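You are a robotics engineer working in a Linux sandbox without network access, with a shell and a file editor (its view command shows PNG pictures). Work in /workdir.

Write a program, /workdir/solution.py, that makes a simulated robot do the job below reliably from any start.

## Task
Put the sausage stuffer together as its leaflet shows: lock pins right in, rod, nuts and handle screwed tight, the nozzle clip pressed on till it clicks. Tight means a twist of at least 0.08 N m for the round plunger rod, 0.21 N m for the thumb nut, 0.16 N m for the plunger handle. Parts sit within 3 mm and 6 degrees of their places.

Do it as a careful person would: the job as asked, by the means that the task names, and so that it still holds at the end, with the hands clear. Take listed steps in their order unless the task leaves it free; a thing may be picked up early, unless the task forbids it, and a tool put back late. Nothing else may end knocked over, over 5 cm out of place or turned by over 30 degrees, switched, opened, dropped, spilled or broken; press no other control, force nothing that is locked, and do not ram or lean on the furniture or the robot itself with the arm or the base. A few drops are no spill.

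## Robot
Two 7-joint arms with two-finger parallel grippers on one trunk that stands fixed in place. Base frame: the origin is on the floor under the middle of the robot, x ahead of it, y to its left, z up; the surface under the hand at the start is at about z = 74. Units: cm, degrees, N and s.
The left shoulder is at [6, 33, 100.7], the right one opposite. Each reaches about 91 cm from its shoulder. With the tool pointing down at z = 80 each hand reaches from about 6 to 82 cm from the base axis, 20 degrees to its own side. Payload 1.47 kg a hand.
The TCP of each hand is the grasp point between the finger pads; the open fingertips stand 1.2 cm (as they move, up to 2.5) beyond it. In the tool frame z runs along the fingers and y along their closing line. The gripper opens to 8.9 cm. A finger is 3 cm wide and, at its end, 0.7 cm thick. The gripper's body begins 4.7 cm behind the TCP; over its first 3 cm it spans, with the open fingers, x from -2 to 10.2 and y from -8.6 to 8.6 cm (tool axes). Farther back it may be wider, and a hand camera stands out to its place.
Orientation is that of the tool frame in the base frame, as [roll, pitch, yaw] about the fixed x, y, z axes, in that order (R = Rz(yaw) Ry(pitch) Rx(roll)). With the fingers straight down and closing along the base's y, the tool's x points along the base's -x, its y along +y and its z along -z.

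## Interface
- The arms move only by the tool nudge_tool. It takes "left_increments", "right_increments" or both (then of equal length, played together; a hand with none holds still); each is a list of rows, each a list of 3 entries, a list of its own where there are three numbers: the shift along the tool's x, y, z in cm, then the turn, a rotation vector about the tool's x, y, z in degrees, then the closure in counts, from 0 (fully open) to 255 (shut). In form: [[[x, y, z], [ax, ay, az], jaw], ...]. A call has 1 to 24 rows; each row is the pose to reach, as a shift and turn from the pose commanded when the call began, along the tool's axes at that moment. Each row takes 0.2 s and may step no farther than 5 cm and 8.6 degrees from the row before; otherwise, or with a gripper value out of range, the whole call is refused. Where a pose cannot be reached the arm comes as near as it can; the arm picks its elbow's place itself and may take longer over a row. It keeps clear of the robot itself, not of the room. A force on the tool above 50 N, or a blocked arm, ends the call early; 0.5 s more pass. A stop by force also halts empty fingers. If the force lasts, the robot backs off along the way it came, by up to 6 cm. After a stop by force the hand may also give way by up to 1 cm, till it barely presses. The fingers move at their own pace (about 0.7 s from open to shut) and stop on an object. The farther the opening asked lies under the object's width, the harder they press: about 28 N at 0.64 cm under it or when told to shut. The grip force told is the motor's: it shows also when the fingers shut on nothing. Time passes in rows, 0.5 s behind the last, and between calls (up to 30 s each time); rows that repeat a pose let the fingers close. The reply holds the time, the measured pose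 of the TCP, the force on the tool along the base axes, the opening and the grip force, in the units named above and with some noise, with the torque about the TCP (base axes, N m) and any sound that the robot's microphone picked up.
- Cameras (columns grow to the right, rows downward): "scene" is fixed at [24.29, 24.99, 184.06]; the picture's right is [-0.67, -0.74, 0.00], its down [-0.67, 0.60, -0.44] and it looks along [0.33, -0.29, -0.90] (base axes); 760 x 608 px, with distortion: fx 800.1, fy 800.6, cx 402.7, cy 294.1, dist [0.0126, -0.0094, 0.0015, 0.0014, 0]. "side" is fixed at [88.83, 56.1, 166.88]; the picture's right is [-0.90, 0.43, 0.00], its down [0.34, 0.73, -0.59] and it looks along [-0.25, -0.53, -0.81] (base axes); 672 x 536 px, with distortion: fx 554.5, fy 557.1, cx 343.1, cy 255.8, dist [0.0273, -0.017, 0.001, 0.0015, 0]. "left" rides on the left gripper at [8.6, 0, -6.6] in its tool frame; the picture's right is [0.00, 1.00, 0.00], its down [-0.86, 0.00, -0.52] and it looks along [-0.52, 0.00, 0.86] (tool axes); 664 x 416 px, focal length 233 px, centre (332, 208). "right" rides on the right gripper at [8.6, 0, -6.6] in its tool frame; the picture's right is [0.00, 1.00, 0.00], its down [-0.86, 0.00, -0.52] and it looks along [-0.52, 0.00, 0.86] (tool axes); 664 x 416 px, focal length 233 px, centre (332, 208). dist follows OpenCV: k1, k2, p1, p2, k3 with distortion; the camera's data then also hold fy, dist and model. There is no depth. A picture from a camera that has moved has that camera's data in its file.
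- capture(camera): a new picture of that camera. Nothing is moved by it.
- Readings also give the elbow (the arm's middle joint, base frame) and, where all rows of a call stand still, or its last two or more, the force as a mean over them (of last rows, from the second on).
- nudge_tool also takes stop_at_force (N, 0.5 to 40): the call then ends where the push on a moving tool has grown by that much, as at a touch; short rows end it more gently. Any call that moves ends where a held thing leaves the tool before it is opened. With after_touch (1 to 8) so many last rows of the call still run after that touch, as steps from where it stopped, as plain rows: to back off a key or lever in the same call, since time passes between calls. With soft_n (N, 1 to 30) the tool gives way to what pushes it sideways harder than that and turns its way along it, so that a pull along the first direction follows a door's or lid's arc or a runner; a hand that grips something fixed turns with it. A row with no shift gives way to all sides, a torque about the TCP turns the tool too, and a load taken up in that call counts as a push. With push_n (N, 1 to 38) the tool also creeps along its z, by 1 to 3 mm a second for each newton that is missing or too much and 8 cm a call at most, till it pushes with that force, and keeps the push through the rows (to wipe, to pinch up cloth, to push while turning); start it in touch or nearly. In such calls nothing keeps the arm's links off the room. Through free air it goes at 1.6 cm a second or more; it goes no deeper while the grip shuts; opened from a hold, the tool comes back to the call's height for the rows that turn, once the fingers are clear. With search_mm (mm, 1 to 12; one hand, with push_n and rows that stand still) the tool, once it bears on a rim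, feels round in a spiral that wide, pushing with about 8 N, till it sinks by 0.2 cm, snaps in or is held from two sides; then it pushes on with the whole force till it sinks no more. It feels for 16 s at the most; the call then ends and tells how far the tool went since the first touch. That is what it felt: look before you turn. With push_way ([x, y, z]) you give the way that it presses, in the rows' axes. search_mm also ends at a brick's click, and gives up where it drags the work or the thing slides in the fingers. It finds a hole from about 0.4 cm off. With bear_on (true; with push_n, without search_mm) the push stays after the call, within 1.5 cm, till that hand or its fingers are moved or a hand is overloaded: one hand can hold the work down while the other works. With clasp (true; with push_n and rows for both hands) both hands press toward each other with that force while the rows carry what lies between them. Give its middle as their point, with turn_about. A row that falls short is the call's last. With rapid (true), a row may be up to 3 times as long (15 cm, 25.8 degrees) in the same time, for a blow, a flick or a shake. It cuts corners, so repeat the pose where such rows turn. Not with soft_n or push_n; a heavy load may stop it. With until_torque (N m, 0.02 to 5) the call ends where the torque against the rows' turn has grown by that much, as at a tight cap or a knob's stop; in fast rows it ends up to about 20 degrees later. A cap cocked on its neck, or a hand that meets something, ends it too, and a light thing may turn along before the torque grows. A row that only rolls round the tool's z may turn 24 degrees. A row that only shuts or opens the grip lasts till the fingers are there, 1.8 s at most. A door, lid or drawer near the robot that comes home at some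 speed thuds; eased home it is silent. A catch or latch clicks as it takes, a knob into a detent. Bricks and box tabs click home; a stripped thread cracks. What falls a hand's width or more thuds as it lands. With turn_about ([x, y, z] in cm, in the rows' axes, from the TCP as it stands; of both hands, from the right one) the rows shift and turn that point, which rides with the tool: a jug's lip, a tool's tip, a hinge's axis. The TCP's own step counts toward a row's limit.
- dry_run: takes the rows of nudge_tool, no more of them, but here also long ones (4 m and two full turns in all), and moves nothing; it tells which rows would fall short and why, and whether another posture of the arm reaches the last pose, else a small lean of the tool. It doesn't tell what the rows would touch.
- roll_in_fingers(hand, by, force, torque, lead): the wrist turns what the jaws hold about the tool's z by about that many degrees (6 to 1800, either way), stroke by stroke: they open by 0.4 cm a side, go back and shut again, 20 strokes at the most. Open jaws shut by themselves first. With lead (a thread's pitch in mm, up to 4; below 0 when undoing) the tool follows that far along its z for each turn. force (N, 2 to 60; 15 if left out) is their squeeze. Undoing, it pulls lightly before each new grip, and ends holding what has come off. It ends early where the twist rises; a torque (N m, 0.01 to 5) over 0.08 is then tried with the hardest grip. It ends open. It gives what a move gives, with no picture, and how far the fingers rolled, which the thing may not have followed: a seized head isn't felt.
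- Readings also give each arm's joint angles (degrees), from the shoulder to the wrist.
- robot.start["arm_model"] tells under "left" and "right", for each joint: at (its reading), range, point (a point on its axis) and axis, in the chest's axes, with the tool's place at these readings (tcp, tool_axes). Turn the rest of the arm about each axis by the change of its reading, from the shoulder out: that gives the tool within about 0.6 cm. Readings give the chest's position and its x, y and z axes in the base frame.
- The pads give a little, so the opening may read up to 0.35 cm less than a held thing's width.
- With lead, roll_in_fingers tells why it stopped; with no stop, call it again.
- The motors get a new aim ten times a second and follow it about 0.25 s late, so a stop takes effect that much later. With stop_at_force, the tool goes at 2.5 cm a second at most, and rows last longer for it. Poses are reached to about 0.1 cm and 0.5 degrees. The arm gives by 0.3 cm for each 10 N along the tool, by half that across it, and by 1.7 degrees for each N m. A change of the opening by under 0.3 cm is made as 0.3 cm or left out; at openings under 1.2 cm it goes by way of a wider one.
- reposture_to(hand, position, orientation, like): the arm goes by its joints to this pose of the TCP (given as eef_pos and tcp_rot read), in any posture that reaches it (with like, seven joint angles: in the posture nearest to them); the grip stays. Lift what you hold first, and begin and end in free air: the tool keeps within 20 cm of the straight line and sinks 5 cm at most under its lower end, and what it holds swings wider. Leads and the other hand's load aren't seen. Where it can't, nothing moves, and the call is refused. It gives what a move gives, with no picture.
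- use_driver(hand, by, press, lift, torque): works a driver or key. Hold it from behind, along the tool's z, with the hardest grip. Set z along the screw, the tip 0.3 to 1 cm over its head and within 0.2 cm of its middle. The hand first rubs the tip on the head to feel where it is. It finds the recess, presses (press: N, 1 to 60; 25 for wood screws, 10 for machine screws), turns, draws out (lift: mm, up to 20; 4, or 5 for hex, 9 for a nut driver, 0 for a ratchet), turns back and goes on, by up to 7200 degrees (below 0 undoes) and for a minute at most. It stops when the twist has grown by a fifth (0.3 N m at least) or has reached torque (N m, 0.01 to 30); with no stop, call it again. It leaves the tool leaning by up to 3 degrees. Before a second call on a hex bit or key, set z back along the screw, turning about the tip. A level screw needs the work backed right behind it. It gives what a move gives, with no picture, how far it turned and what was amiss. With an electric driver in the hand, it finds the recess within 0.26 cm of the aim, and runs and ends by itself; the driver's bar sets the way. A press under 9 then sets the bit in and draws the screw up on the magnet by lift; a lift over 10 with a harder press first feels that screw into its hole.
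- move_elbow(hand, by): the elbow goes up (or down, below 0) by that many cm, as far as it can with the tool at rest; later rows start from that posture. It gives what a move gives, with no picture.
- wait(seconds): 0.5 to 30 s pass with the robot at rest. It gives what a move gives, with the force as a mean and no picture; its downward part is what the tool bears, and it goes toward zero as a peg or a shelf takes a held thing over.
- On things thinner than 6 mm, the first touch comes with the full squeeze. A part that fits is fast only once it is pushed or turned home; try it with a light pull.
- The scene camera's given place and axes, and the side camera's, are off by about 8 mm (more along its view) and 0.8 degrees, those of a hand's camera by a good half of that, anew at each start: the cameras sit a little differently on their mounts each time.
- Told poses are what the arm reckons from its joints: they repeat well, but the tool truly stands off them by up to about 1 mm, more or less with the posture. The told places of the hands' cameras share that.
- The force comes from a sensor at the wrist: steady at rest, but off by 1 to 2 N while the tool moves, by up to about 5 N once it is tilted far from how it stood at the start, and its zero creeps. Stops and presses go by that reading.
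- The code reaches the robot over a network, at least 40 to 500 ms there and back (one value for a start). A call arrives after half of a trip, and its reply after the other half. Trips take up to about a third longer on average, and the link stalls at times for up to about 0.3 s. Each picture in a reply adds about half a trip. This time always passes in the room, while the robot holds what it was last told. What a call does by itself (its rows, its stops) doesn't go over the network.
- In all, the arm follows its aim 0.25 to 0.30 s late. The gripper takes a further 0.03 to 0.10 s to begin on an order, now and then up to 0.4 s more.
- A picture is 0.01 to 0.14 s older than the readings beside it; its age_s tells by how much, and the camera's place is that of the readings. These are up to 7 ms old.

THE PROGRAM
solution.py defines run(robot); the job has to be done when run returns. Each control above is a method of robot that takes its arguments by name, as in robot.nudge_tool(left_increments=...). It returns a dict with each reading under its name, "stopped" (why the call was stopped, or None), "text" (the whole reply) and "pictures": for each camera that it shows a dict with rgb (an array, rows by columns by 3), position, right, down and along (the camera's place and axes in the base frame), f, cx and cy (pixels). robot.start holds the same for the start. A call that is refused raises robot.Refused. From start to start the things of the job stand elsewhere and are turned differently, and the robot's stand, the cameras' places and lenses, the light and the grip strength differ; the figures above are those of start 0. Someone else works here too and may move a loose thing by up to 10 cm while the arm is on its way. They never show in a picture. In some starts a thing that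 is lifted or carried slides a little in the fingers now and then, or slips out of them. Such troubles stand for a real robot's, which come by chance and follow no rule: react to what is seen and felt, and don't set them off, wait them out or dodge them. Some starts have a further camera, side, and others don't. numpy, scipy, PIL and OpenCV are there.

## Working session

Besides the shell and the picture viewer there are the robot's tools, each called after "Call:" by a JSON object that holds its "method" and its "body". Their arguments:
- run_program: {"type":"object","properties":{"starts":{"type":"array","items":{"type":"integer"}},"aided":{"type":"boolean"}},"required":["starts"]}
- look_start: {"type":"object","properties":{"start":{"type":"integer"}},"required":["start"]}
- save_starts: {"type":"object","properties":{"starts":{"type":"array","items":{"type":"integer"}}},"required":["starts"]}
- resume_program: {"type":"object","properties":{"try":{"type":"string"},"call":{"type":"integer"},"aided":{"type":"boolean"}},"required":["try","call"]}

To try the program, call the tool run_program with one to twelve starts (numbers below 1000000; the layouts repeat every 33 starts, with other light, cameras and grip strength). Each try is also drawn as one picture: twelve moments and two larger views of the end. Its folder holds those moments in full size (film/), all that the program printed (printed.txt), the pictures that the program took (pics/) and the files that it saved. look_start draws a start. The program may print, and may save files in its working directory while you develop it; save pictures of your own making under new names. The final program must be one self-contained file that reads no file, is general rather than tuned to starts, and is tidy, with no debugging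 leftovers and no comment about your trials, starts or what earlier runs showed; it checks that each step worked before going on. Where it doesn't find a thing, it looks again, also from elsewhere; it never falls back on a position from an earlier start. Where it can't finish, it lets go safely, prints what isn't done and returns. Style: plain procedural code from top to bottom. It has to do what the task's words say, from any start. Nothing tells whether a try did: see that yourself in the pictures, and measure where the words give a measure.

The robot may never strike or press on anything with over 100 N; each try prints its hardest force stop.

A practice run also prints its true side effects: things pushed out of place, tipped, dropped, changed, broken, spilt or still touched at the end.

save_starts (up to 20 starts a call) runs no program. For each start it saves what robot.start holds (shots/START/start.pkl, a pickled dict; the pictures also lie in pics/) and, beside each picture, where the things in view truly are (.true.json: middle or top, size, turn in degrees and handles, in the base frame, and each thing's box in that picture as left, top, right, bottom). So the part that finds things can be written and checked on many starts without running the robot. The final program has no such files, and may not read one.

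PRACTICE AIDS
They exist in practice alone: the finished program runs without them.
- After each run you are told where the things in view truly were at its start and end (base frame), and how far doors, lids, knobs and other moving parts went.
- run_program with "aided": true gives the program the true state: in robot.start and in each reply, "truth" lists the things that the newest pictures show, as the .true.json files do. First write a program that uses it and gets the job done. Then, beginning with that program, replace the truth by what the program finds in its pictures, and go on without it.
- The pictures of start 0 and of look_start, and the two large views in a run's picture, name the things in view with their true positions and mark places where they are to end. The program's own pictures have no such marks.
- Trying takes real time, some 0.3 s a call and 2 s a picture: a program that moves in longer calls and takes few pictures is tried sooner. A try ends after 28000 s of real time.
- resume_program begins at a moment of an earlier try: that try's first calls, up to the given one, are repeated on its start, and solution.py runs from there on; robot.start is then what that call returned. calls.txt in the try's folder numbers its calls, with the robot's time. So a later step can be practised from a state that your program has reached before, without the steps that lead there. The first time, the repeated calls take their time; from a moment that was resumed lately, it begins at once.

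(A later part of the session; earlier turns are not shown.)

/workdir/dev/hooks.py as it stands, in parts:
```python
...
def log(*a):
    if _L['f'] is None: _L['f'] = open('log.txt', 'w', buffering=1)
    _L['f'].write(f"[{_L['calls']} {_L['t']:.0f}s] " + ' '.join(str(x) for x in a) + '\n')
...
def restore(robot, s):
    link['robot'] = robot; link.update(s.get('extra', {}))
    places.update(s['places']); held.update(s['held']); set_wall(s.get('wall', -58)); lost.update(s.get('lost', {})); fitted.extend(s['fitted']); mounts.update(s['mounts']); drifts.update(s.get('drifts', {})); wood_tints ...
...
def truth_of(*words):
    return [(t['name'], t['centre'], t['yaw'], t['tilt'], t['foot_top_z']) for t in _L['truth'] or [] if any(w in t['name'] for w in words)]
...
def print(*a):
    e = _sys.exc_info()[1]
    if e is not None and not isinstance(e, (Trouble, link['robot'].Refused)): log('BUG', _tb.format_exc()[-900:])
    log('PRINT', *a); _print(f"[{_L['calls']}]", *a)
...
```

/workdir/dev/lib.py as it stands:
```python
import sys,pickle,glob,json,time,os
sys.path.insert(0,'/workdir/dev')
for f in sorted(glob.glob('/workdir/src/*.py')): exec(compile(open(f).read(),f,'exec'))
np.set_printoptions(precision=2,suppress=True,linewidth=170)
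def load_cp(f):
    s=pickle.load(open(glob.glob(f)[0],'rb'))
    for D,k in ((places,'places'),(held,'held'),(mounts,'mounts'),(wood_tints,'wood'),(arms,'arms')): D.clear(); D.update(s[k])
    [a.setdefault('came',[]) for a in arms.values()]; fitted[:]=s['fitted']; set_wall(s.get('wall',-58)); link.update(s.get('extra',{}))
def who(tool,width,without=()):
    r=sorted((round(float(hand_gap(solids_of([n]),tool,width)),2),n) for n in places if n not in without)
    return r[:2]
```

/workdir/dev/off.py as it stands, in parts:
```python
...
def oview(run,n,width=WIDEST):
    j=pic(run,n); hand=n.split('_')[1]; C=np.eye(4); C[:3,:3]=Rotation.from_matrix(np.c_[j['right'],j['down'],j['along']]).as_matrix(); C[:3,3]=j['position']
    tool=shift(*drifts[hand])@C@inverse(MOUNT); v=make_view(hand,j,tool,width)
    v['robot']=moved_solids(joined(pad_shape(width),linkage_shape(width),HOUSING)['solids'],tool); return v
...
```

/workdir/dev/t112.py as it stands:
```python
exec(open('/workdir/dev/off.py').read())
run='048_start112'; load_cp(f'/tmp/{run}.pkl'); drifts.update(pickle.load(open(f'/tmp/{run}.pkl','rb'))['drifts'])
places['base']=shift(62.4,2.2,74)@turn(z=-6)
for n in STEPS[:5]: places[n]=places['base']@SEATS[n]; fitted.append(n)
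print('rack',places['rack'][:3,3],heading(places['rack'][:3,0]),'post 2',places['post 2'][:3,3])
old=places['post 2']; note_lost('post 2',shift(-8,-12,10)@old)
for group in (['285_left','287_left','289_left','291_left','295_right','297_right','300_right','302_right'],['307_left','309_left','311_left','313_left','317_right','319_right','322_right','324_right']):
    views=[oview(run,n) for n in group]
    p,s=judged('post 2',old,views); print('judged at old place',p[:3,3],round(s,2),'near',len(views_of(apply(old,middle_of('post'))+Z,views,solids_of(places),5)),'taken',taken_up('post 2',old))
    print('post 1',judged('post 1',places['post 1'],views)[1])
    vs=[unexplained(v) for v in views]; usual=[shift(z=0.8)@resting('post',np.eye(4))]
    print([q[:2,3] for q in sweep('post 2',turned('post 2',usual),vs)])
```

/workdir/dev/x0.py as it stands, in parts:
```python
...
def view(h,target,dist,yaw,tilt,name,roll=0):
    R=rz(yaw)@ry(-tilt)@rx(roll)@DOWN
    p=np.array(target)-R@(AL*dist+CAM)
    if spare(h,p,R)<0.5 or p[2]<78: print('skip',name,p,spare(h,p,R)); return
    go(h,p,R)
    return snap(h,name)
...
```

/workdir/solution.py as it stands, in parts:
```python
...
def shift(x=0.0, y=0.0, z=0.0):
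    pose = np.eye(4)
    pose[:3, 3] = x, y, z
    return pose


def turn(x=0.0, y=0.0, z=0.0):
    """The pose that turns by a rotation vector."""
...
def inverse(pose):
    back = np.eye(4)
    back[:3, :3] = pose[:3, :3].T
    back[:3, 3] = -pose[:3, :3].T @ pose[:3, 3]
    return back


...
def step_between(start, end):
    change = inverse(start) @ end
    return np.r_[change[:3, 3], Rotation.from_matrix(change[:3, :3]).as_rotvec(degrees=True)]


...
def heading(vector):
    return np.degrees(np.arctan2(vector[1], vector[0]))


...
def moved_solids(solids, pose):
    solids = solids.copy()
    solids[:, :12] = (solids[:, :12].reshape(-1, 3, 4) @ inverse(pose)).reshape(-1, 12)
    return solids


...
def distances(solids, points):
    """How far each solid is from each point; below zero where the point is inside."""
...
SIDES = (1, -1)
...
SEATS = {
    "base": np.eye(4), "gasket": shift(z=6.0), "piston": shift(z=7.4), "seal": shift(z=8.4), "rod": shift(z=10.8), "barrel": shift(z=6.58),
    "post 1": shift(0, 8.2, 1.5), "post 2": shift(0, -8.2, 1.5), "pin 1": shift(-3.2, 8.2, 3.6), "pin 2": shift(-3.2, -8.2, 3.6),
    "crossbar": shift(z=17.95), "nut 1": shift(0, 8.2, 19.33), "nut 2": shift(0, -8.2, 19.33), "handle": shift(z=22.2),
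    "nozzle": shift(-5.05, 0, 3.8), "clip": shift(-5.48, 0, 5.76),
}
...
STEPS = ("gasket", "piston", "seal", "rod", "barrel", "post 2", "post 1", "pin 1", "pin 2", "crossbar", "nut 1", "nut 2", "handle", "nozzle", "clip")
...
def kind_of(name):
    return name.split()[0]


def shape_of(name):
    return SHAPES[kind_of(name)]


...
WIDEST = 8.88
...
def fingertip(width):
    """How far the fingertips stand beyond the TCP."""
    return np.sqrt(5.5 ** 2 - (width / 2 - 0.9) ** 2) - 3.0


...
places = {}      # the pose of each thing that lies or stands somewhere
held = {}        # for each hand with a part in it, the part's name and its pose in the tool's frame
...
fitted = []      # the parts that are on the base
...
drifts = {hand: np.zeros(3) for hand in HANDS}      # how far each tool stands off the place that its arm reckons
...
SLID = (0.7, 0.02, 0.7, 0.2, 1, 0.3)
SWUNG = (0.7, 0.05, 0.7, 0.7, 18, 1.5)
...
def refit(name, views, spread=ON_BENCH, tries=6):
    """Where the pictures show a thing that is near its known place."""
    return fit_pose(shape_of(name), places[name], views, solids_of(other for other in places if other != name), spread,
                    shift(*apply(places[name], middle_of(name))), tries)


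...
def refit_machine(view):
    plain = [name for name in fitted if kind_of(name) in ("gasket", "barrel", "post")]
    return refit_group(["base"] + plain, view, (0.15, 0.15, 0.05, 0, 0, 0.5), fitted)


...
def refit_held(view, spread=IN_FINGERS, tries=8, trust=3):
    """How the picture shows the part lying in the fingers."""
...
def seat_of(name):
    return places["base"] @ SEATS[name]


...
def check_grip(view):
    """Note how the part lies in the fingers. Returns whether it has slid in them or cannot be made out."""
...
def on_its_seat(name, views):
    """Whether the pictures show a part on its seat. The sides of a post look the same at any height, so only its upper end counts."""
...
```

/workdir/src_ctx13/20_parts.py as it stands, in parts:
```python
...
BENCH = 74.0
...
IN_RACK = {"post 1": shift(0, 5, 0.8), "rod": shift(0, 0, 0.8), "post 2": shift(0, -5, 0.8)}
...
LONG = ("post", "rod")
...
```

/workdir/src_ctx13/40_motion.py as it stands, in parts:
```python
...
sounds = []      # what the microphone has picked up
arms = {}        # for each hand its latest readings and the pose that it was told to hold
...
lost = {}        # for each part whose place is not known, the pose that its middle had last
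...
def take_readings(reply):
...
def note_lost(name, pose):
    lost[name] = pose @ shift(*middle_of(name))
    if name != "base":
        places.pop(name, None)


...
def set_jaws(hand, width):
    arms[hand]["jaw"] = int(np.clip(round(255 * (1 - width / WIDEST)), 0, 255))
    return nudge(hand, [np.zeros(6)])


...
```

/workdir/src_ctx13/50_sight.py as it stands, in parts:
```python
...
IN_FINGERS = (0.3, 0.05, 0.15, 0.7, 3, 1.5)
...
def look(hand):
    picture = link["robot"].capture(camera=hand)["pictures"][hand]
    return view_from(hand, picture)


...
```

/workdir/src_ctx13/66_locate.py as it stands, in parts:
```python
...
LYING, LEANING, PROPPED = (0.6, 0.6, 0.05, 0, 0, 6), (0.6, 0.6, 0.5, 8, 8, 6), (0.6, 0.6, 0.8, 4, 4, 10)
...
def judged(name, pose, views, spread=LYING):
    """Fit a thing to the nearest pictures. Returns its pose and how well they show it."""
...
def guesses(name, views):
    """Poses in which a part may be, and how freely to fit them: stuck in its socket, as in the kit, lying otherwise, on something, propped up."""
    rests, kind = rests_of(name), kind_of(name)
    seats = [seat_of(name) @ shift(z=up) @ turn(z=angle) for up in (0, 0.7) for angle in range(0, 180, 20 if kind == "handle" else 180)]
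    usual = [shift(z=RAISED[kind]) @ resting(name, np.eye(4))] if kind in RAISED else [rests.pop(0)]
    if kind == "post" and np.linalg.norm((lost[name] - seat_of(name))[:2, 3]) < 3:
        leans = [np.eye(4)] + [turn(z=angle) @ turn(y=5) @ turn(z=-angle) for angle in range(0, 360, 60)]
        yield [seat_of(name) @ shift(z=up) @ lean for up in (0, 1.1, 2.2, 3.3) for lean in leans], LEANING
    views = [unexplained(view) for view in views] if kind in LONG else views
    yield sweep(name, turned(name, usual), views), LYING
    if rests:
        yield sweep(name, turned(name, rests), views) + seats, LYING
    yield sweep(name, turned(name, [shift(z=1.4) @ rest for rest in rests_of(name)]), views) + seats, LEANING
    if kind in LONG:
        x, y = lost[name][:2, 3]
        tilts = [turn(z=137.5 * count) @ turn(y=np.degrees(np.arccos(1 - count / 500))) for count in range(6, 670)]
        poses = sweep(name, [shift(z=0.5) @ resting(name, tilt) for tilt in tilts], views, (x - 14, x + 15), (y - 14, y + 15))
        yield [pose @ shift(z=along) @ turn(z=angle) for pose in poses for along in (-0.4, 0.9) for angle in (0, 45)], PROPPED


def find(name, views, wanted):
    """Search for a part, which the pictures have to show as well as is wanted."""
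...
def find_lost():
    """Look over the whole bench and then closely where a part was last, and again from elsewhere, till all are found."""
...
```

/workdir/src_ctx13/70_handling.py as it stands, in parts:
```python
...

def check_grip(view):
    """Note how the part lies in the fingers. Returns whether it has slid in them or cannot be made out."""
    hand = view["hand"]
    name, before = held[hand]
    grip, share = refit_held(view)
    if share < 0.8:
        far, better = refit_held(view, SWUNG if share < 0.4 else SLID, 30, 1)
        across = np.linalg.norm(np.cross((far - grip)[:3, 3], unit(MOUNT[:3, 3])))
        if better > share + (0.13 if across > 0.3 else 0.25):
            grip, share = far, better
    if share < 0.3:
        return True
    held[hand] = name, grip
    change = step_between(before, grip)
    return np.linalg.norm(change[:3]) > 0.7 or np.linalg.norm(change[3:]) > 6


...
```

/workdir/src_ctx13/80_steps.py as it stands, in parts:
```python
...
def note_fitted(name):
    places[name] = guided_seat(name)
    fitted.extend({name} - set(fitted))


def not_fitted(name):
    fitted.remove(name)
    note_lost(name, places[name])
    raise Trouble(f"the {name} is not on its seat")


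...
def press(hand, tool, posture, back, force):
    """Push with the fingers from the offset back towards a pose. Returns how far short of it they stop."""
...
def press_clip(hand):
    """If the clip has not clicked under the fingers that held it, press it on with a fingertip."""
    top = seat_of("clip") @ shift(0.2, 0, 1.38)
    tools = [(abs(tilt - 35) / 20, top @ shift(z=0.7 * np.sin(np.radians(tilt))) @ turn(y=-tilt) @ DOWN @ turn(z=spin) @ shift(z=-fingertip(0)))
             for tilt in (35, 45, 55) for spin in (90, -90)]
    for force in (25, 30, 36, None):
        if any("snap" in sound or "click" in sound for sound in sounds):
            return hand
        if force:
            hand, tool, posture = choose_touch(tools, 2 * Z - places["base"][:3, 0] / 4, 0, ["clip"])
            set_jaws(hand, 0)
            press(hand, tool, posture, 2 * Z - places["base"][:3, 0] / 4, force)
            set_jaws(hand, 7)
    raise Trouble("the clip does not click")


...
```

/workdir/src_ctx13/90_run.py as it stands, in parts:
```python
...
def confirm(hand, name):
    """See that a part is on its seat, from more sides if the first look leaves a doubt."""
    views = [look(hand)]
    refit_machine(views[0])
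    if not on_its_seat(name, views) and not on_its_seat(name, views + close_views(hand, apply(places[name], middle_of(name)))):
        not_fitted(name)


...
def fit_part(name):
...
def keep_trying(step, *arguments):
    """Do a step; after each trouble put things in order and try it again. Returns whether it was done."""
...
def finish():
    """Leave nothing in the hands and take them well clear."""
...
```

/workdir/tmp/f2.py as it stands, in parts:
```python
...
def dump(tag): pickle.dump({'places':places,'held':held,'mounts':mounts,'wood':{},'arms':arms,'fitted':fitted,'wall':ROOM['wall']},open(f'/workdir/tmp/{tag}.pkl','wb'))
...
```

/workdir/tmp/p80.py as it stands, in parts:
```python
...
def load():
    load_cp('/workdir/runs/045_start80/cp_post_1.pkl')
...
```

```bash
cd /workdir && cat > dev/t113.py <<'E'
exec(open('/workdir/dev/off.py').read())
run='048_start113'; load_cp(f'/tmp/{run}.pkl'); drifts.update(pickle.load(open(f'/tmp/{run}.pkl','rb'))['drifts'])
places['base']=shift(57.1,7.2,74)@turn(z=-2)
for n in STEPS[:-1]: places[n]=places['base']@SEATS[n]; fitted.append(n)
del places['clip']
for group in (['884_left','886_left'],['914_left','923_left'],['1005_left','1013_left'],['1185_left','1193_left']):
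    views=[oview(run,n,5.9 if n[0]=='8' else WIDEST) for n in group]
    refit_machine(views[0]); p,s=refit('barrel',views,(0.2,0.2,0.2,3,3,0))
    print(group,'base',places['base'][:3,3],heading(places['base'][:3,0]),'barrel',step_between(seat_of('barrel')@shift(z=5),p@shift(z=5)),round(s,2))
    places['clip']=seat_of('clip'); print('  clip on seat',on_its_seat('clip',views), round(refit('clip',views[:1],(0.25,0.25,0.25,3,3,0))[1],2)); del places['clip']
v=oview(run,'886_left',5.9); v0=oview(run,'877_left',5.9); v1=oview(run,'884_left',5.9)
tool=v['tool']; print('tool',tool[:3,3],tool[:3,2],tool[:3,0],'seat',seat_of('clip')[:3,3])
held['left']=('clip',inverse(tool)@shift(z=2.1)@seat_of('clip'))
for w in (v0,v1,v):
    g,s=refit_held(w,SLID,30,1); print('grip',g[:3,3],Rotation.from_matrix(g[:3,:3]).as_euler('xyz',degrees=True),round(s,2),'vs seat',step_between(seat_of('clip'),tool@g))
print(fingertip(5.9))
E
time python3 dev/t113.py; sed -n 1128,1300p solution.py
```

```text
['884_left', '886_left'] base [57.07  7.19 73.96] -2.328039414188137 barrel [ 0.01  0.02 -0.14  0.07  0.51  0.  ] 0.71
  clip on seat False 0.28
['914_left', '923_left'] base [57.18  7.16 74.  ] -2.444748056188588 barrel [ 0.    0.06 -0.12  0.78  1.22  0.  ] 0.76
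  clip on seat False 0.12
['1005_left', '1013_left'] base [57.17  7.18 73.98] -2.4057722566583792 barrel [ 0.03  0.07 -0.11  0.88  1.04  0.  ] 0.78
  clip on seat False 0.13
['1185_left', '1193_left'] base [57.17  7.17 74.  ] -2.478274277971932 barrel [ 0.02  0.05 -0.13  0.87  1.23  0.  ] 0.77
  clip on seat False 0.11
tool [48.61  7.5  84.54] [ 0.86 -0.04 -0.5 ] [ 0.5  -0.02  0.86] seat [51.7   7.41 79.76]
grip [-1.1  -0.04  4.36] [179.81 -59.66   0.3 ] 0.61 vs seat [ 0.12 -0.    1.64  0.06 -0.06 -0.07]
grip [ 0.55 -0.04  2.28] [179.88 -60.02   0.16] 0.65 vs seat [-0.85  0.    4.11  0.01  0.3  -0.  ]
grip [ 0.52 -0.04  2.3 ] [179.88 -60.07   0.18] 0.68 vs seat [-0.84  0.    4.07  0.03  0.35 -0.01]
2.103675146401855
def way_of(name):
    return X if kind_of(name) == "pin" else -Z


def grips_of(name, pose, holds=None):
    """All ways to take a part that lies so."""
    grips, seen = [], set()
    for (point, axis, width, slack, sink, cost), twin in itertools.product(holds or HOLDS[kind_of(name)], SYMMETRIES[kind_of(name)]):
        point, axis = apply(pose @ twin, point), (pose @ twin)[:3, :3] @ axis
        if abs(axis[2]) > 0.3 or point[2] < BENCH + 0.2:
            continue
        floor = point[2] - 0.7 if kind_of(name) in LONG and abs(pose[2, 2]) < 0.5 else BENCH
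        easy_tilt, sink = 50 if sink > 0.45 else 8, min(sink, point[2] - max(floor, BENCH) - 0.17)
        for tilt, flip in itertools.product(range(-75, 76, 15), (0, 180)):
            sine, cosine = abs(np.sin(np.radians(tilt))), np.cos(np.radians(tilt))
            inset = min(1.5, max(sink / 2, sink - 1.3 * cosine) / max(sine, 1e-3))
            depth = min(1.5, (sink - inset * sine) / cosine)
            upright = aimed(point, axis * axis[2] - Z, np.cross(Z, axis))
            tool = upright @ turn(y=-tilt) @ shift(np.sign(tilt) * (inset - 1.5), 0, depth - fingertip(width)) @ turn(z=flip)
            key = tuple(np.round(tool[:3].ravel() + 0.013, 1))
            if key not in seen:
                seen.add(key)
                grips.append({"tool": tool, "grip": inverse(tool) @ pose, "width": width, "opening": min(width + 2 * slack, WIDEST),
                              "cost": cost + (tilt / easy_tilt) ** 2 + 0.3 * (1.5 - inset) / sink, "twin": twin})
    return grips


def grip_key(grip):
    """The same for grips that differ only by the part's symmetry."""
    return tuple(np.round((grip["grip"] @ grip["twin"])[:3].ravel() + 0.013, 1))


def crowding(others, poses, width, in_room=True):
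    """The cost of coming close to other things at these poses of the hand; infinite where it would touch."""
    fingers = housing = 4.0
    for tool in poses:
        fingers = min(fingers, gap(others, placed(finger_skin(round(width, 1)), tool)))
        housing = min(housing, housing_gap(others, tool))
        housing = min(housing, gap(ROOM["solids"], placed(linkage_skin(round(width, 1)), tool))) if in_room else housing
        if min(fingers, housing) < 0.08:
            return np.inf
    return 3 * ramp(fingers, 1.0, 0.08) ** 2 + 3 * ramp(housing, 2.0, 0.08) ** 2


def reach_cost(hand, poses):
    spare = min(spare_reach(hand, tool) for tool in poses)
    return np.inf if spare < 0.25 else 2 * ramp(spare, 3, 0.25) ** 2


def lift_of(name):
    """Far enough up to be clear of the rack or of whatever the part lies beside."""
    return 4.5 if kind_of(name) in LONG else 2.0


def taking(hand, name, grip, without=()):
    """The cost of taking a part with this grip, and the posture for it."""
    tool = grip["tool"]
    approach = [tool @ shift(z=-back) for back in (0, 2.5, STANDOFF)]
    lifted = shift(z=lift_of(name)) @ tool
    cost = reach_cost(hand, [tool, lifted, approach[-1]])
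    others = np.vstack([solids_of(other for other in places if other not in (name, *without)), parked(OTHER[hand])])
    own = np.vstack([ROOM["solids"], solids_of([name])])
    if cost == np.inf or min(hand_gap(own, pose, grip["opening"]) for pose in approach[:2]) < 0.03:
        return np.inf, None
    cost += max(crowding(others, approach, grip["opening"]), crowding(others, [tool, lifted], grip["width"]))
    if cost == np.inf:
        return np.inf, None
    posture, awkward = best_posture(hand, tool, np.vstack([ROOM["solids"], others]), onward=(approach[-1], lifted))
    return cost + awkward, posture


def leaving(hand, name, grip, goals, back):
    """The cheapest of these goals for a part so gripped, which comes to it from the offset back: cost, goal and posture."""
    others = np.vstack([solids_of(other for other in places if other != name), parked(OTHER[hand])])
    options = []
    for goal in goals:
        tool = goal @ inverse(grip["grip"])
        cost = reach_cost(hand, [tool, shift(*back) @ tool]) if tool[2, 2] < 0.1 else np.inf
        if cost < np.inf:
            options.append((cost + strain(hand, postures_for(hand, tool)).min(initial=np.inf), cost, goal, tool))
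    best = np.inf, None, None
    for bound, cost, goal, tool in sorted(options, key=lambda option: option[0]):
        if bound >= best[0]:
            break
        if hand_gap(ROOM["solids"], shift(z=0.4) @ tool, grip["width"]) < 0.03:
            continue
        cost += crowding(others, [shift(*share * back) @ tool for share in (0, 0.3, 0.6, 1)], grip["width"]) / 2
        if cost < np.inf:
            cost += crowding(others, [tool @ shift(z=-away) for away in (0, 2.5, STANDOFF)], min(grip["width"] + 0.55, WIDEST)) / 2
        if cost < best[0]:
            onward = shift(*back) @ tool, tool @ shift(z=-3.3)
            posture, awkward = best_posture(hand, tool, np.vstack([ROOM["solids"], others]), onward=onward)
            best = min(best, (cost + awkward, goal, posture), key=lambda option: option[0])
    return best


def choose_grip(name, afterwards, hands=HANDS, without=()):
    """The best hand and grip for a part, given afterwards(hand, grip), the cost of what is to be done with it."""
    options = []
    for hand, grip in itertools.product(hands, grips_of(name, places[name])):
        again = sum((name, hand) == earlier[:2] and angle_between(grip["tool"][:3, 2] + grip["tool"][:3, 0], earlier[2]) < 20 for earlier in tried)
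        grip = dict(grip, cost=grip["cost"] + 1.2 * max(again - 1, 0))
        cost = grip["cost"] + reach_cost(hand, [grip["tool"], shift(z=lift_of(name)) @ grip["tool"]])
        if cost < np.inf:
            options.append((cost, hand, grip))
    best, later = {"total": np.inf}, {}
    for bound, hand, grip in sorted(options, key=lambda option: option[0]):
        key = hand, grip_key(grip)
        if bound + later.get(key, 0) >= best["total"]:
            continue
        cost, posture = taking(hand, name, grip, without)
        if cost + grip["cost"] < best["total"] and key not in later:
            later[key] = afterwards(hand, grip)
        if cost + grip["cost"] + later.get(key, 0) < best["total"]:
            best = dict(grip, hand=hand, posture=posture, total=cost + grip["cost"] + later[key])
    return best if best["total"] < np.inf else None


def seat_of(name):
    return places["base"] @ SEATS[name]


def blindness(name, grip, way):
    """The cost of a grip from which the camera cannot watch the part's leading end go in."""
    eye = apply(inverse(grip["grip"]), MOUNT[:3, 3])
    point = np.array(LEADING.get(kind_of(name), (0.0, 0.0, 0.0))) + (kind_of(name) == "barrel") * 4.4 * unit(eye * (1, 1, 0))
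    off_axis, off_middle = angle_between(point - eye, way), angle_between(apply(grip["grip"], point) - MOUNT[:3, 3], MOUNT[:3, 2])
    return 4 * ramp(off_axis, 22, 10) + 4 * ramp(off_axis, 55, 85) ** 2 + 6 * ramp(off_middle, 30, 42)


def on_axis(grip):
    """Whether the wrist can screw a part that is so gripped."""
    return grip["grip"][2, 2] < -0.995 and np.hypot(*grip["grip"][:2, 3]) < 0.6


def seating(hand, name, grip):
    """The best way to bring a part, so gripped, to its seat."""
    kind, seat = kind_of(name), seat_of(name)
    if (kind in SCREWED and not on_axis(grip)) or (kind == "clip" and grip["width"] < 5) or (kind == "piston" and grip["width"] > 5):
        return np.inf, None, None
    way = seat[:3, :3] @ way_of(name)
    short = SHORT.get(kind, 0)
    goals = [shift(*-short * way) @ seat @ twin for twin in SYMMETRIES[kind]]
    if kind == "rod" and arms[OTHER[hand]]["jaw"] == 255 and OTHER[hand] not in held:
        goals = [goal for goal in goals if (goal @ inverse(grip["grip"]))[:2, 0] @ arms[OTHER[hand]]["pose"][:2, 2] > 0]
    cost, goal, posture = leaving(hand, name, grip, goals, -max(TRAVELS[kind] + 2 - short, 2.5) * way)
    cost += 5 * dead_ends.count((name, hand))
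    return cost + (blindness(name, grip, way_of(name)) if kind in LEADING else 0), goal, posture


def choose_touch(tools, back, width, without, hands=HANDS):
    """The best hand and pose, of these, for a push with empty fingers that comes from the offset back."""
    others = solids_of(name for name in places if name not in without)
    best = {"total": np.inf}
    for hand, (cost, tool) in itertools.product(hands, tools):
        way = [shift(*share * back) @ tool for share in (0, 0.5, 1)]
        cost += reach_cost(hand, way)
        cost += crowding(others, way, width) if cost < best["total"] else np.inf
        if cost < best["total"]:
            posture, awkward = best_posture(hand, tool, np.vstack([ROOM["solids"], others]), onward=way[-1:])
            best = min(best, {"total": cost + awkward, "hand": hand, "tool": tool, "posture": posture}, key=lambda option: option["total"])
    if best["total"] == np.inf:
        raise Trouble(f"no hand can press on the {without[0]}")
    return best["hand"], best["tool"], best["posture"]


def seating_grips(hand, name):
    """The grips with which a hand could fit a part, the best first."""
    costs, grips = {}, []
    for grip in grips_of(name, seat_of(name)):
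        key = grip_key(grip)
        if key not in costs:
            costs[key] = grip["cost"] + seating(hand, name, grip)[0]
real	0m3.888s
user	0m3.746s
sys	0m0.095s
```

```bash
cd /workdir && cat /tmp/o112.txt; pgrep -af off.py; sed -n 205,226p solution.py; sed -n 458,468p solution.py; sed -n 974,979p solution.py; cat > dev/t113b.py <<'E'
exec(open('/workdir/dev/off.py').read())
run='048_start113'; load_cp(f'/tmp/{run}.pkl'); drifts.update(pickle.load(open(f'/tmp/{run}.pkl','rb'))['drifts'])
places['base']=shift(57.1,7.2,74)@turn(z=-2)
for n in STEPS[:-1]: places[n]=places['base']@SEATS[n]; fitted.append(n)
clip=places.pop('clip')
v0=oview(run,'877_left',5.9)
held['left']=('clip',inverse(v0['tool'])@shift(z=2)@clip); print('nominal',held['left'][1][:3,3])
for n in ('877_left','884_left','886_left'):
    w=oview(run,n,5.9); a=refit_held(w); b=refit_held(w,SLID,30,1); c=refit_held(w,SWUNG,30,1)
    print(n,'near',a[0][:3,3],round(a[1],2),'slid',b[0][:3,3],round(b[1],2),'swung',c[0][:3,3],round(c[1],2),check_grip(w),held['left'][1][:3,3])
E
python3 dev/t113b.py; cat > dev/pads.py <<'E'
exec(open('/workdir/dev/lib.py').read())
import collections
def off(name,grip,width):
    pads=[(x,side*width/2,fingertip(width)-back) for side in SIDES for x in np.linspace(-1.4,1.4,5) for back in np.linspace(0,3.6,7)]
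    return distances(moved_solids(shape_of(name)['solids'],grip),np.array(pads)).min()
R=collections.defaultdict(list)
for f in sorted(glob.glob('/workdir/runs/04[2-7]_start*/v*.pkl')):
    d=pickle.load(open(f,'rb'))
    if d['hand'] in d['state']['held']:
        n,g=d['state']['held'][d['hand']]; R[kind_of(n)].append((round(float(off(n,g,d['width'])),2),f[14:]))
for k,v in R.items(): print(k,len(v),sorted(v)[-4:])
E
python3 dev/pads.py
```

```text
True
lost [] {'base': array([66.36,  8.08, 74.  ]), 'leaflet 1': array([78.7 , 59.21, 74.03]), 'leaflet 2': array([79.65,  9.02, 74.03]), 'post 1': array([72.68, 34.41, 74.83]), 'rod': array([71.91, 29.46, 74.81]), 'post 2': array([71.19, 24.54, 74.82]), 'rack': array([71.93, 29.48, 74.01]), 'barrel': array([ 73.2 , -10.48,  74.05]), 'piston': array([ 80.67, -23.03,  73.94]), 'nozzle': array([66.42, 43.73, 76.89]), 'gasket': array([50.24, -8.22, 75.2 ]), 'seal': array([ 45.23, -18.56,  75.21]), 'crossbar': array([ 64.04, -27.58,  73.92]), 'handle': array([61.54, 26.4 , 75.1 ]), 'clip': array([40.44, 16.28, 74.7 ]), 'pin 1': array([46.78, 14.59, 74.85]), 'pin 2': array([47.4 , 10.03, 74.86]), 'nut 1': array([49.75,  2.55, 74.02]), 'nut 2': array([44.8 ,  1.48, 74.06])}
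    frames = solids[:, :12].reshape(-1, 3, 4)
    return frames[:, :, :3] @ np.asarray(points, float).T + frames[:, :, 3:]


def distances(solids, points):
    """How far each solid is from each point; below zero where the point is inside."""
    local = into_solids(solids, points)
    radial = np.hypot(local[:, 0], local[:, 1])
    x, y, z = (np.abs(local) - solids[:, 12:15, None]).transpose(1, 0, 2)
    is_tube, bore = solids[:, 15, None] < 99, np.where(solids[:, 16, None] > 0, solids[:, 16, None], -99)
    x, y = np.where(is_tube, np.maximum(radial - solids[:, 15, None], bore - radial), x), np.where(is_tube, -99, y)
    return np.sqrt(np.maximum(x, 0) ** 2 + np.maximum(y, 0) ** 2 + np.maximum(z, 0) ** 2) + np.minimum(np.maximum(np.maximum(x, y), z), 0)


def gap(solids, balls):
    """The least room, up to 4 cm, between the solids and balls given as rows of centre and radius."""
    middle = balls[:, :3].mean(0)
    size = (np.linalg.norm(balls[:, :3] - middle, axis=1) + balls[:, 3]).max()
    near = solids[distances(solids, [middle])[:, 0] < size + 4]
    return (distances(near, balls[:, :3]) - balls[:, 3]).min(initial=4.0)


def fingertip(width):
    """How far the fingertips stand beyond the TCP."""
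    return np.sqrt(5.5 ** 2 - (width / 2 - 0.9) ** 2) - 3.0


def pad_shape(width):
    y, tip = width / 2, fingertip(width)
    return both_sides(joined(box((-1.5, 1.5), (y, y + 0.7), (tip - 4, tip)), box((-0.8, 0.8), (y + 0.6, y + 1.3), (tip - 4, tip - 0.9))))


def linkage_shape(width):
ON_BENCH = (0.5, 0.5, 0.03, 0, 0, 5)
IN_AIR = (0.25, 0.25, 0.25, 1, 1, 1)
IN_FINGERS = (0.3, 0.05, 0.15, 0.7, 3, 1.5)
SLID = (0.7, 0.02, 0.7, 0.2, 1, 0.3)
SWUNG = (0.7, 0.05, 0.7, 0.7, 18, 1.5)

nominal [ 0.62 -0.03  2.13]
877_left near [ 0.63 -0.03  2.13] 0.48 slid [-0.87 -0.03  4.1 ] 0.59 swung [ 0.35 -0.02  2.95] 0.88 False [ 0.63 -0.03  2.13]
884_left near [ 0.67 -0.03  2.14] 0.71 slid [ 0.68 -0.03  2.12] 0.72 swung [ 0.7  -0.02  2.11] 0.73 False [ 0.67 -0.03  2.14]
886_left near [ 0.66 -0.03  2.14] 0.73 slid [ 0.62 -0.03  2.18] 0.72 swung [ 0.67 -0.02  2.13] 0.74 False [ 0.66 -0.03  2.14]
pin 561 [(0.16, '047_start61/v0042l.pkl'), (0.16, '047_start61/v0044l.pkl'), (0.16, '047_start63/v0354l.pkl'), (0.17, '042_start14/v0354l.pkl')]
nut 431 [(0.04, '043_start4/v0073r.pkl'), (0.04, '044_start46/v0105r.pkl'), (0.04, '045_start48/v0077r.pkl'), (0.04, '047_start61/v0074r.pkl')]
gasket 194 [(0.0, '044_start41/v0087r.pkl'), (-0.0, '044_start44/v0108r.pkl'), (-0.0, '045_start50/v0103r.pkl'), (-0.0, '045_start50/v0105r.pkl')]
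piston 183 [(0.02, '047_start57/v0119r.pkl'), (0.02, '047_start57/v0124r.pkl'), (0.02, '047_start57/v0126r.pkl'), (0.03, '045_start79/v0100r.pkl')]
seal 213 [(0.0, '047_start65/v0131r.pkl'), (-0.0, '047_start83/v0138r.pkl'), (0.01, '044_start37/v0170l.pkl'), (1.55, '044_start43/v0136r.pkl')]
rod 313 [(0.02, '042_start14/v0211r.pkl'), (0.04, '047_start60/v0170l.pkl'), (0.07, '047_start60/v0168l.pkl'), (0.07, '047_start99/v0146l.pkl')]
barrel 196 [(0.02, '045_start55/v0330r.pkl'), (0.02, '045_start55/v0381l.pkl'), (0.02, '045_start55/v0386l.pkl'), (0.03, '045_start52/v0245r.pkl')]
post 367 [(-0.0, '047_start99/v0293l.pkl'), (-0.0, '047_start99/v0297l.pkl'), (-0.0, '047_start99/v0301l.pkl'), (-0.0, '047_start99/v0303l.pkl')]
crossbar 196 [(0.02, '047_start64/v0368r.pkl'), (0.02, '047_start80/v0440r.pkl'), (0.02, '047_start80/v0445r.pkl'), (0.02, '047_start99/v0378r.pkl')]
handle 270 [(0.17, '044_start43/v0682l.pkl'), (0.17, '045_start52/v0632l.pkl'), (0.17, '045_start52/v0635l.pkl'), (0.18, '043_start1/v0588r.pkl')]
nozzle 159 [(0.25, '045_start48/v0793l.pkl'), (0.25, '047_start62/v0708l.pkl'), (0.25, '047_start80/v0732l.pkl'), (0.25, '047_start99/v0704l.pkl')]
clip 192 [(0.01, '047_start65/v0696l.pkl'), (0.01, '047_start99/v0728l.pkl'), (0.01, '047_start99/v0733l.pkl'), (0.01, '047_start99/v0735l.pkl')]
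```

```bash
cd /workdir && time python3 dev/t112.py
```

```text
rack [71.93 29.48 74.01] 171.4293708276291 post 2 [71.19 24.54 74.82]
judged at old place [71.12 24.4  74.8 ] 0.83 near 5 taken False
post 1 0.8092930027360256
[array([22.25, -6.75]), array([47.75, -7.75]), array([22.25, -5.25]), array([22.25, -5.25]), array([22.25, -5.25]), array([ 93.75, -36.25]), array([ 71.75, -40.75]), array([ 93.75, -36.25])]
judged at old place [71.07 24.34 74.83] 0.83 near 4 taken False
post 1 0.8233460921402885
[array([57.75, 51.75]), array([57.75, 51.75]), array([ 41.75, -18.75]), array([57.25, 51.75]), array([57.75, 51.25]), array([ 41.75, -18.75]), array([57.75, 51.25]), array([57.25, 51.75])]
real	0m14.811s
user	0m16.107s
sys	0m0.519s
```

```bash
cd /workdir && python3 - <<'E'
def sub(f,a,b):
    s=open(f).read(); assert s.count(a)==1,(f,a,s.count(a)); open(f,'w').write(s.replace(a,b))
sub('src/66_locate.py','''how freely to fit them: stuck in its socket, as in the kit, lying otherwise, on something, propped up."""''',
 '''how freely to fit them: in the rack or its socket, as in the kit, lying otherwise, on something, propped up."""''')
sub('src/66_locate.py','''    if kind == "post" and np.linalg.norm((lost[name]''','''    if kind in LONG and "rack" in places:
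        yield [places["rack"] @ stand for stand in IN_RACK.values()], LYING
    if kind == "post" and np.linalg.norm((lost[name]''')
sub('src/70_handling.py','''def check_grip(view):''','''def between_pads(name, grip, width):
    """Whether the fingers could hold a part that lies so."""
    pads = itertools.product(np.linspace(-1.4, 1.4, 5), (-width / 2, width / 2), fingertip(width) - np.linspace(0, 3.6, 7))
    return distances(moved_solids(shape_of(name)["solids"], grip), list(pads)).min() < 0.4


def check_grip(view):''')
sub('src/70_handling.py','''        if better > share + (0.13 if across > 0.3 else 0.25):''','''        if better > share + (0.13 if across > 0.3 else 0.25) and between_pads(name, far, view["width"]):''')
sub('src/80_steps.py','''press it on with a fingertip."""''','''feel with a fingertip that it is there, and press it on."""''')
sub('src/80_steps.py','''    for force in (25, 30, 36, None):''','''    for force in (8, 25, 30, 36, None):''')
sub('src/80_steps.py','''            press(hand, tool, posture, 2 * Z - places["base"][:3, 0] / 4, force)
            set_jaws(hand, 7)
''','''            short = press(hand, tool, posture, 2 * Z - places["base"][:3, 0] / 4, force)
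            set_jaws(hand, 7)
            if short < -0.4:
                not_fitted("clip")
''')
E
diff -r src src_ctx13; awk 'length>150' src/*.py | wc -l; awk 'length>150' src_ctx13/*.py | wc -l
cat > dev/t3.py <<'E'
exec(open('/workdir/dev/off.py').read())
run='048_start112'; load_cp(f'/tmp/{run}.pkl'); drifts.update(pickle.load(open(f'/tmp/{run}.pkl','rb'))['drifts'])
places['base']=shift(62.4,2.2,74)@turn(z=-6)
for n in STEPS[:5]: places[n]=places['base']@SEATS[n]; fitted.append(n)
old=places['post 2']
for group in (['285_left','287_left','289_left','291_left','295_right','297_right','300_right','302_right'],['307_left','309_left','311_left','313_left','317_right','319_right','322_right','324_right']):
    note_lost('post 2',shift(-8,-12,10)@old); views=[oview(run,n) for n in group]
    print([round(judged('post 2',places['rack']@s,views)[1],2) for s in IN_RACK.values()],[round(judged('rod',places['rack']@s,views)[1],2) for s in IN_RACK.values()])
    find('post 2',views,0.68); print(places.get('post 2',np.eye(4))[:3,3],heading(places['post 2'][:3,0]),heading(old[:3,0]))
run='048_start113'; load_cp(f'/tmp/{run}.pkl'); drifts.update(pickle.load(open(f'/tmp/{run}.pkl','rb'))['drifts'])
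places['base']=shift(57.1,7.2,74)@turn(z=-2); clip=places['clip']
for n in STEPS: places[n]=places['base']@SEATS[n]; fitted.append(n)
for group in (['947_left','950_left','953_left','956_left','960_right','962_right'],['1037_left','1041_left','1044_left','1046_left','1050_right']):
    views=[oview(run,n) for n in group]
    print('empty rack',[[round(judged(n,places['rack']@s,views)[1],2) for s in IN_RACK.values()] for n in ('post 2','rod')])
fitted.remove('clip'); note_lost('clip',places['clip']); find('clip',views,0.68); print('clip',places.get('clip',np.eye(4))[:3,3])
places.pop('clip',None); v0=oview(run,'877_left',5.9); held['left']=('clip',inverse(v0['tool'])@shift(z=2)@clip)
for sp in (IN_FINGERS,SLID,SWUNG):
    g,s=refit_held(v0,sp,30,1); print(g[:3,3],round(s,2),between_pads('clip',g,5.9),step_between(held['left'][1],g))
E
time python3 dev/t3.py; grep -h "pressed, short" runs/047_*/log.txt | awk '{print $NF}' | sort -n | tr '\n' ' '
```

```text
diff -r src/66_locate.py src_ctx13/66_locate.py
145c145
<     """Poses in which a part may be, and how freely to fit them: in the rack or its socket, as in the kit, lying otherwise, on something, propped up."""
---
>     """Poses in which a part may be, and how freely to fit them: stuck in its socket, as in the kit, lying otherwise, on something, propped up."""
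149,150d148
<     if kind in LONG and "rack" in places:
<         yield [places["rack"] @ stand for stand in IN_RACK.values()], LYING
diff -r src/70_handling.py src_ctx13/70_handling.py
56,61d55
< def between_pads(name, grip, width):
<     """Whether the fingers could hold a part that lies so."""
<     pads = itertools.product(np.linspace(-1.4, 1.4, 5), (-width / 2, width / 2), fingertip(width) - np.linspace(0, 3.6, 7))
<     return distances(moved_solids(shape_of(name)["solids"], grip), list(pads)).min() < 0.4
< 
< 
70c64
<         if better > share + (0.13 if across > 0.3 else 0.25) and between_pads(name, far, view["width"]):
---
>         if better > share + (0.13 if across > 0.3 else 0.25):
diff -r src/80_steps.py src_ctx13/80_steps.py
167c167
<     """If the clip has not clicked under the fingers that held it, feel with a fingertip that it is there, and press it on."""
---
>     """If the clip has not clicked under the fingers that held it, press it on with a fingertip."""
171c171
<     for force in (8, 25, 30, 36, None):
---
>     for force in (25, 30, 36, None):
177c177
<             short = press(hand, tool, posture, 2 * Z - places["base"][:3, 0] / 4, force)
---
>             press(hand, tool, posture, 2 * Z - places["base"][:3, 0] / 4, force)
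179,180d178
<             if short < -0.4:
<                 not_fitted("clip")
9
8
[np.float64(0.83), np.float64(0.3), 0.0] [np.float64(0.42), np.float64(0.38), 0.0]
[71.12 24.4  74.79] 171.2562502596058 170.71164118504606
[np.float64(0.83), np.float64(0.34), 0.0] [np.float64(0.45), np.float64(0.39), 0.0]
[71.07 24.34 74.82] 172.14852169134323 170.71164118504606
empty rack [[np.float64(0.38), np.float64(0.27), np.float64(0.31)], [np.float64(0.39), np.float64(0.28), np.float64(0.34)]]
empty rack [[np.float64(0.31), np.float64(0.28), np.float64(0.28)], [np.float64(0.39), np.float64(0.29), np.float64(0.31)]]
clip [43.98  1.8  74.65]
[ 0.65 -0.03  2.11] 0.48 True [-0.    0.    0.04 -0.15 -0.34  0.2 ]
[-0.87 -0.03  4.1 ] 0.59 False [ 0.96 -0.01 -2.28 -0.   -0.38  0.  ]
[ 0.35 -0.02  2.95] 0.88 True [  0.58  -0.    -0.64   0.1  -15.29   0.02]
-0.14 -0.09 -0.07 -0.07 -0.05 -0.04 -0.04 -0.04 -0.04 -0.04 -0.01 -0.01 -0.0 -0.0 -0.0 0.0 0.02 0.04 0.04 0.05 0.06 0.06 0.07 0.08 0.62 0.85 
real	0m8.444s
user	0m8.307s
sys	0m0.254s
```

```bash
cd /workdir && sed -i 's/    """Poses in which a part may be, and how freely to fit them: in the rack or its socket, as in the kit, lying otherwise, on something, propped up."""/    """Poses in which a part may be, and how freely to fit them: in the rack, its socket or the kit, lying, on something, propped up."""/' src/66_locate.py && python3 - <<'E'
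import pickle
S={'calls':0,112:pickle.load(open('/tmp/048_start112.pkl','rb')),113:pickle.load(open('/tmp/048_start113.pkl','rb'))}
pickle.dump(S,open('/tmp/both.pkl','wb'))
E
cat > dev/exp3.py <<'E'
def run(robot):
    n = 113 if robot.start['t'] > 1000 else 112
    s = dict(STATE[n], calls=0, arms={}); restore(robot, s); take_readings(robot.start)
    gasket, seal = places["gasket"][:3, 3], places["seal"][:3, 3]
    places["rails"] = shift(*(0.53 * gasket + 0.47 * seal)[:2], BENCH) @ turn(z=heading(gasket - seal) - 90)
    places["cradle"] = shift(*places["nozzle"][:2, 3], BENCH) @ turn(z=heading(places["nozzle"][:3, 0]))
    places['base'] = shift(57.1, 7.2, 74) @ turn(z=-2.3) if n == 113 else shift(62.4, 2.2, 74) @ turn(z=-6)
    for p in STEPS[:-1] if n == 113 else STEPS[:5]: places[p] = places['base'] @ SEATS[p]; fitted.append(p)
    arms['left']['jaw'] = int(255 * (1 - arms['left']['width'] / WIDEST))
    look('left'); log('TRUTH', truth_of('barrel', 'clip', 'base', 'post'))
    if n == 112:
        note_lost('post 2', arms['left']['pose'] @ shift(z=-8)); find_lost()
        print(keep_trying(fit_part, 'post 2'))
    else:
        first = [1]
        def step(name):
            if first:
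                first.pop(); note_fitted(name); confirm(press_clip('left'), name)
            else: fit_part(name)
        print(keep_trying(step, 'clip')); look('left'); log('TRUTH', truth_of('barrel', 'clip', 'base'))
        sounds.clear()
        try: press_clip('left')
        except Trouble as e: print('test presses', e)
        look('left'); log('TRUTH', truth_of('barrel', 'clip', 'base'))
    finish()
E
python3 dev/build.py dev dev/exp3.py /tmp/both.pkl
```

```text
resume at call 0
2619 lines
```

Call:
{"method": "resume_program", "body": {"try": "048_start113", "call": 831, "aided": true}}

```text
start 113: the program ran to its end; ended at 1794 s after 137 calls; force stops 0; side effects: stuffer barrel is still touched; picture: runs/049_start113/film.png
truly, at the start (base frame, cm): stuffer base middle [71.5, 9.4, 77.7], turned -85.0 degrees; yellow gasket middle [54.3, -12.0, 75.5], turned -100.0 degrees; white piston middle [73.7, -32.3, 76.3], turned -6.0 degrees; blue seal middle [52.2, -23.3, 75.6], turned -100.0 degrees; steel barrel middle [77.7, -15.2, 79.0], turned -68.0 degrees; square post middle [78.5, 35.5, 84.3], turned -90.0 degrees; lock pin middle [58.2, 16.5, 74.8], turned -56.0 degrees; square post middle [78.5, 25.5, 84.3], turned -90.0 degrees; lock pin middle [58.7, 9.1, 74.8], turned -73.0 degrees; red crossbar middle [67.6, -16.2, 74.7], turned -88.0 degrees; white nozzle middle [60.7, 45.0, 76.8], turned -64.0 degrees; thumb nut middle [44.5, 5.5, 74.9], turned -41.0 degrees; thumb nut middle [54.9, -0.4, 74.9], turned -121.0 degrees; round plunger rod middle [78.5, 30.5, 81.1], turned -90.0 degrees; plunger handle middle [69.3, 30.0, 75.1], turned -132.0 degrees; nozzle clip middle [60.9, 36.5, 74.7], turned 72.0 degrees
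truly, at the end (base frame, cm): stuffer base middle [57.1, 7.2, 77.7], turned -92.0 degrees; yellow gasket middle [57.2, 7.1, 80.3], turned -162.0 degrees; white piston middle [57.2, 7.0, 83.7], turned 177.0 degrees; blue seal middle [57.2, 7.1, 82.8], turned -92.0 degrees; steel barrel middle [57.6, 7.1, 85.9], turned 34.0 degrees; square post middle [57.4, 15.4, 85.0], turned -92.0 degrees; lock pin middle [56.6, 15.4, 77.6], turned -96.0 degrees; square post middle [56.8, -1.0, 85.0], turned -94.0 degrees; lock pin middle [55.9, -0.9, 77.6], turned -90.0 degrees; red crossbar middle [57.1, 7.1, 92.7], turned -92.0 degrees; white nozzle middle [47.5, 7.6, 77.6], turned -92.0 degrees; thumb nut middle [57.4, 15.4, 94.4], turned 49.0 degrees; thumb nut middle [56.8, -1.0, 94.3], turned 178.0 degrees; round plunger rod middle [57.2, 7.0, 91.2], turned -13.0 degrees; plunger handle middle [57.2, 7.0, 97.9], turned -93.0 degrees; nozzle clip middle [49.7, 7.7, 79.5], turned 86.0 degrees
[9] Trouble: the clip is not on its seat.
[126] Trouble: the clip cannot be found.
[126] False
[137] Traceback (most recent call last):
  File "solution.py", line 2617, in run
    try: _run(robot)
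         ~~~~^^^^^^^
  File "solution.py", line 2606, in run
    try: press_clip('left')
         ~~~~~~~~~~^^^^^^^^
  File "solution.py", line 2160, in press_clip
    not_fitted("clip")
    ~~~~~~~~~~^^^^^^^^
  File "solution.py", line 2090, in not_fitted
    fitted.remove(name)
    ~~~~~~~~~~~~~^^^^^^
ValueError: list.remove(x): x not in list
```

```bash
cd /workdir; ls -d runs/049* ; grep -hE "TRUTH|pressed|PRINT|LOST|find |BUG|snap|inserted|held clip" runs/049*/log.txt | cut -c1-420
```

```text
runs/049_start113
[1 0s] TRUTH [('stuffer base', [57.1, 7.2, 77.7], -92.0, 0, [74.0, 81.4]), ('steel barrel', [57.1, 7.1, 85.6], 34.0, 0, [80.6, 90.6]), ('square post', [57.4, 15.4, 85.0], -92.0, 0, [75.5, 94.6]), ('square post', [56.8, -1.0, 85.0], -94.0, 0, [75.5, 94.6]), ('nozzle clip', [49.7, 7.7, 79.5], 86.0, 95, [78.2, 80.7])]
[8 1494s] pressed, short -0.62
[9 1496s] LOST clip 51.62 7.42 79.76 | 0.0 0.0 -2.3 [('nozzle clip', [49.7, 7.7, 79.5], 86.0, 95, [78.2, 80.7])]
[9 1496s] PRINT Trouble: the clip is not on its seat.
[33 1540s] find clip NOT FOUND cpu 15
[79 1643s] find clip NOT FOUND cpu 18
[126 1746s] find clip NOT FOUND cpu 19
[126 1746s] PRINT Trouble: the clip cannot be found.
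[126 1746s] PRINT False
[127 1746s] TRUTH [('stuffer base', [57.1, 7.2, 77.7], -92.0, 0, [74.0, 81.4]), ('steel barrel', [57.1, 7.1, 85.6], 34.0, 0, [80.6, 90.6]), ('nozzle clip', [49.7, 7.7, 79.5], 86.0, 95, [78.2, 80.7])]
[136 1792s] pressed, short -0.63
[137 1794s] BUG Traceback (most recent call last):
[137 1794s] PRINT Traceback (most recent call last):
```

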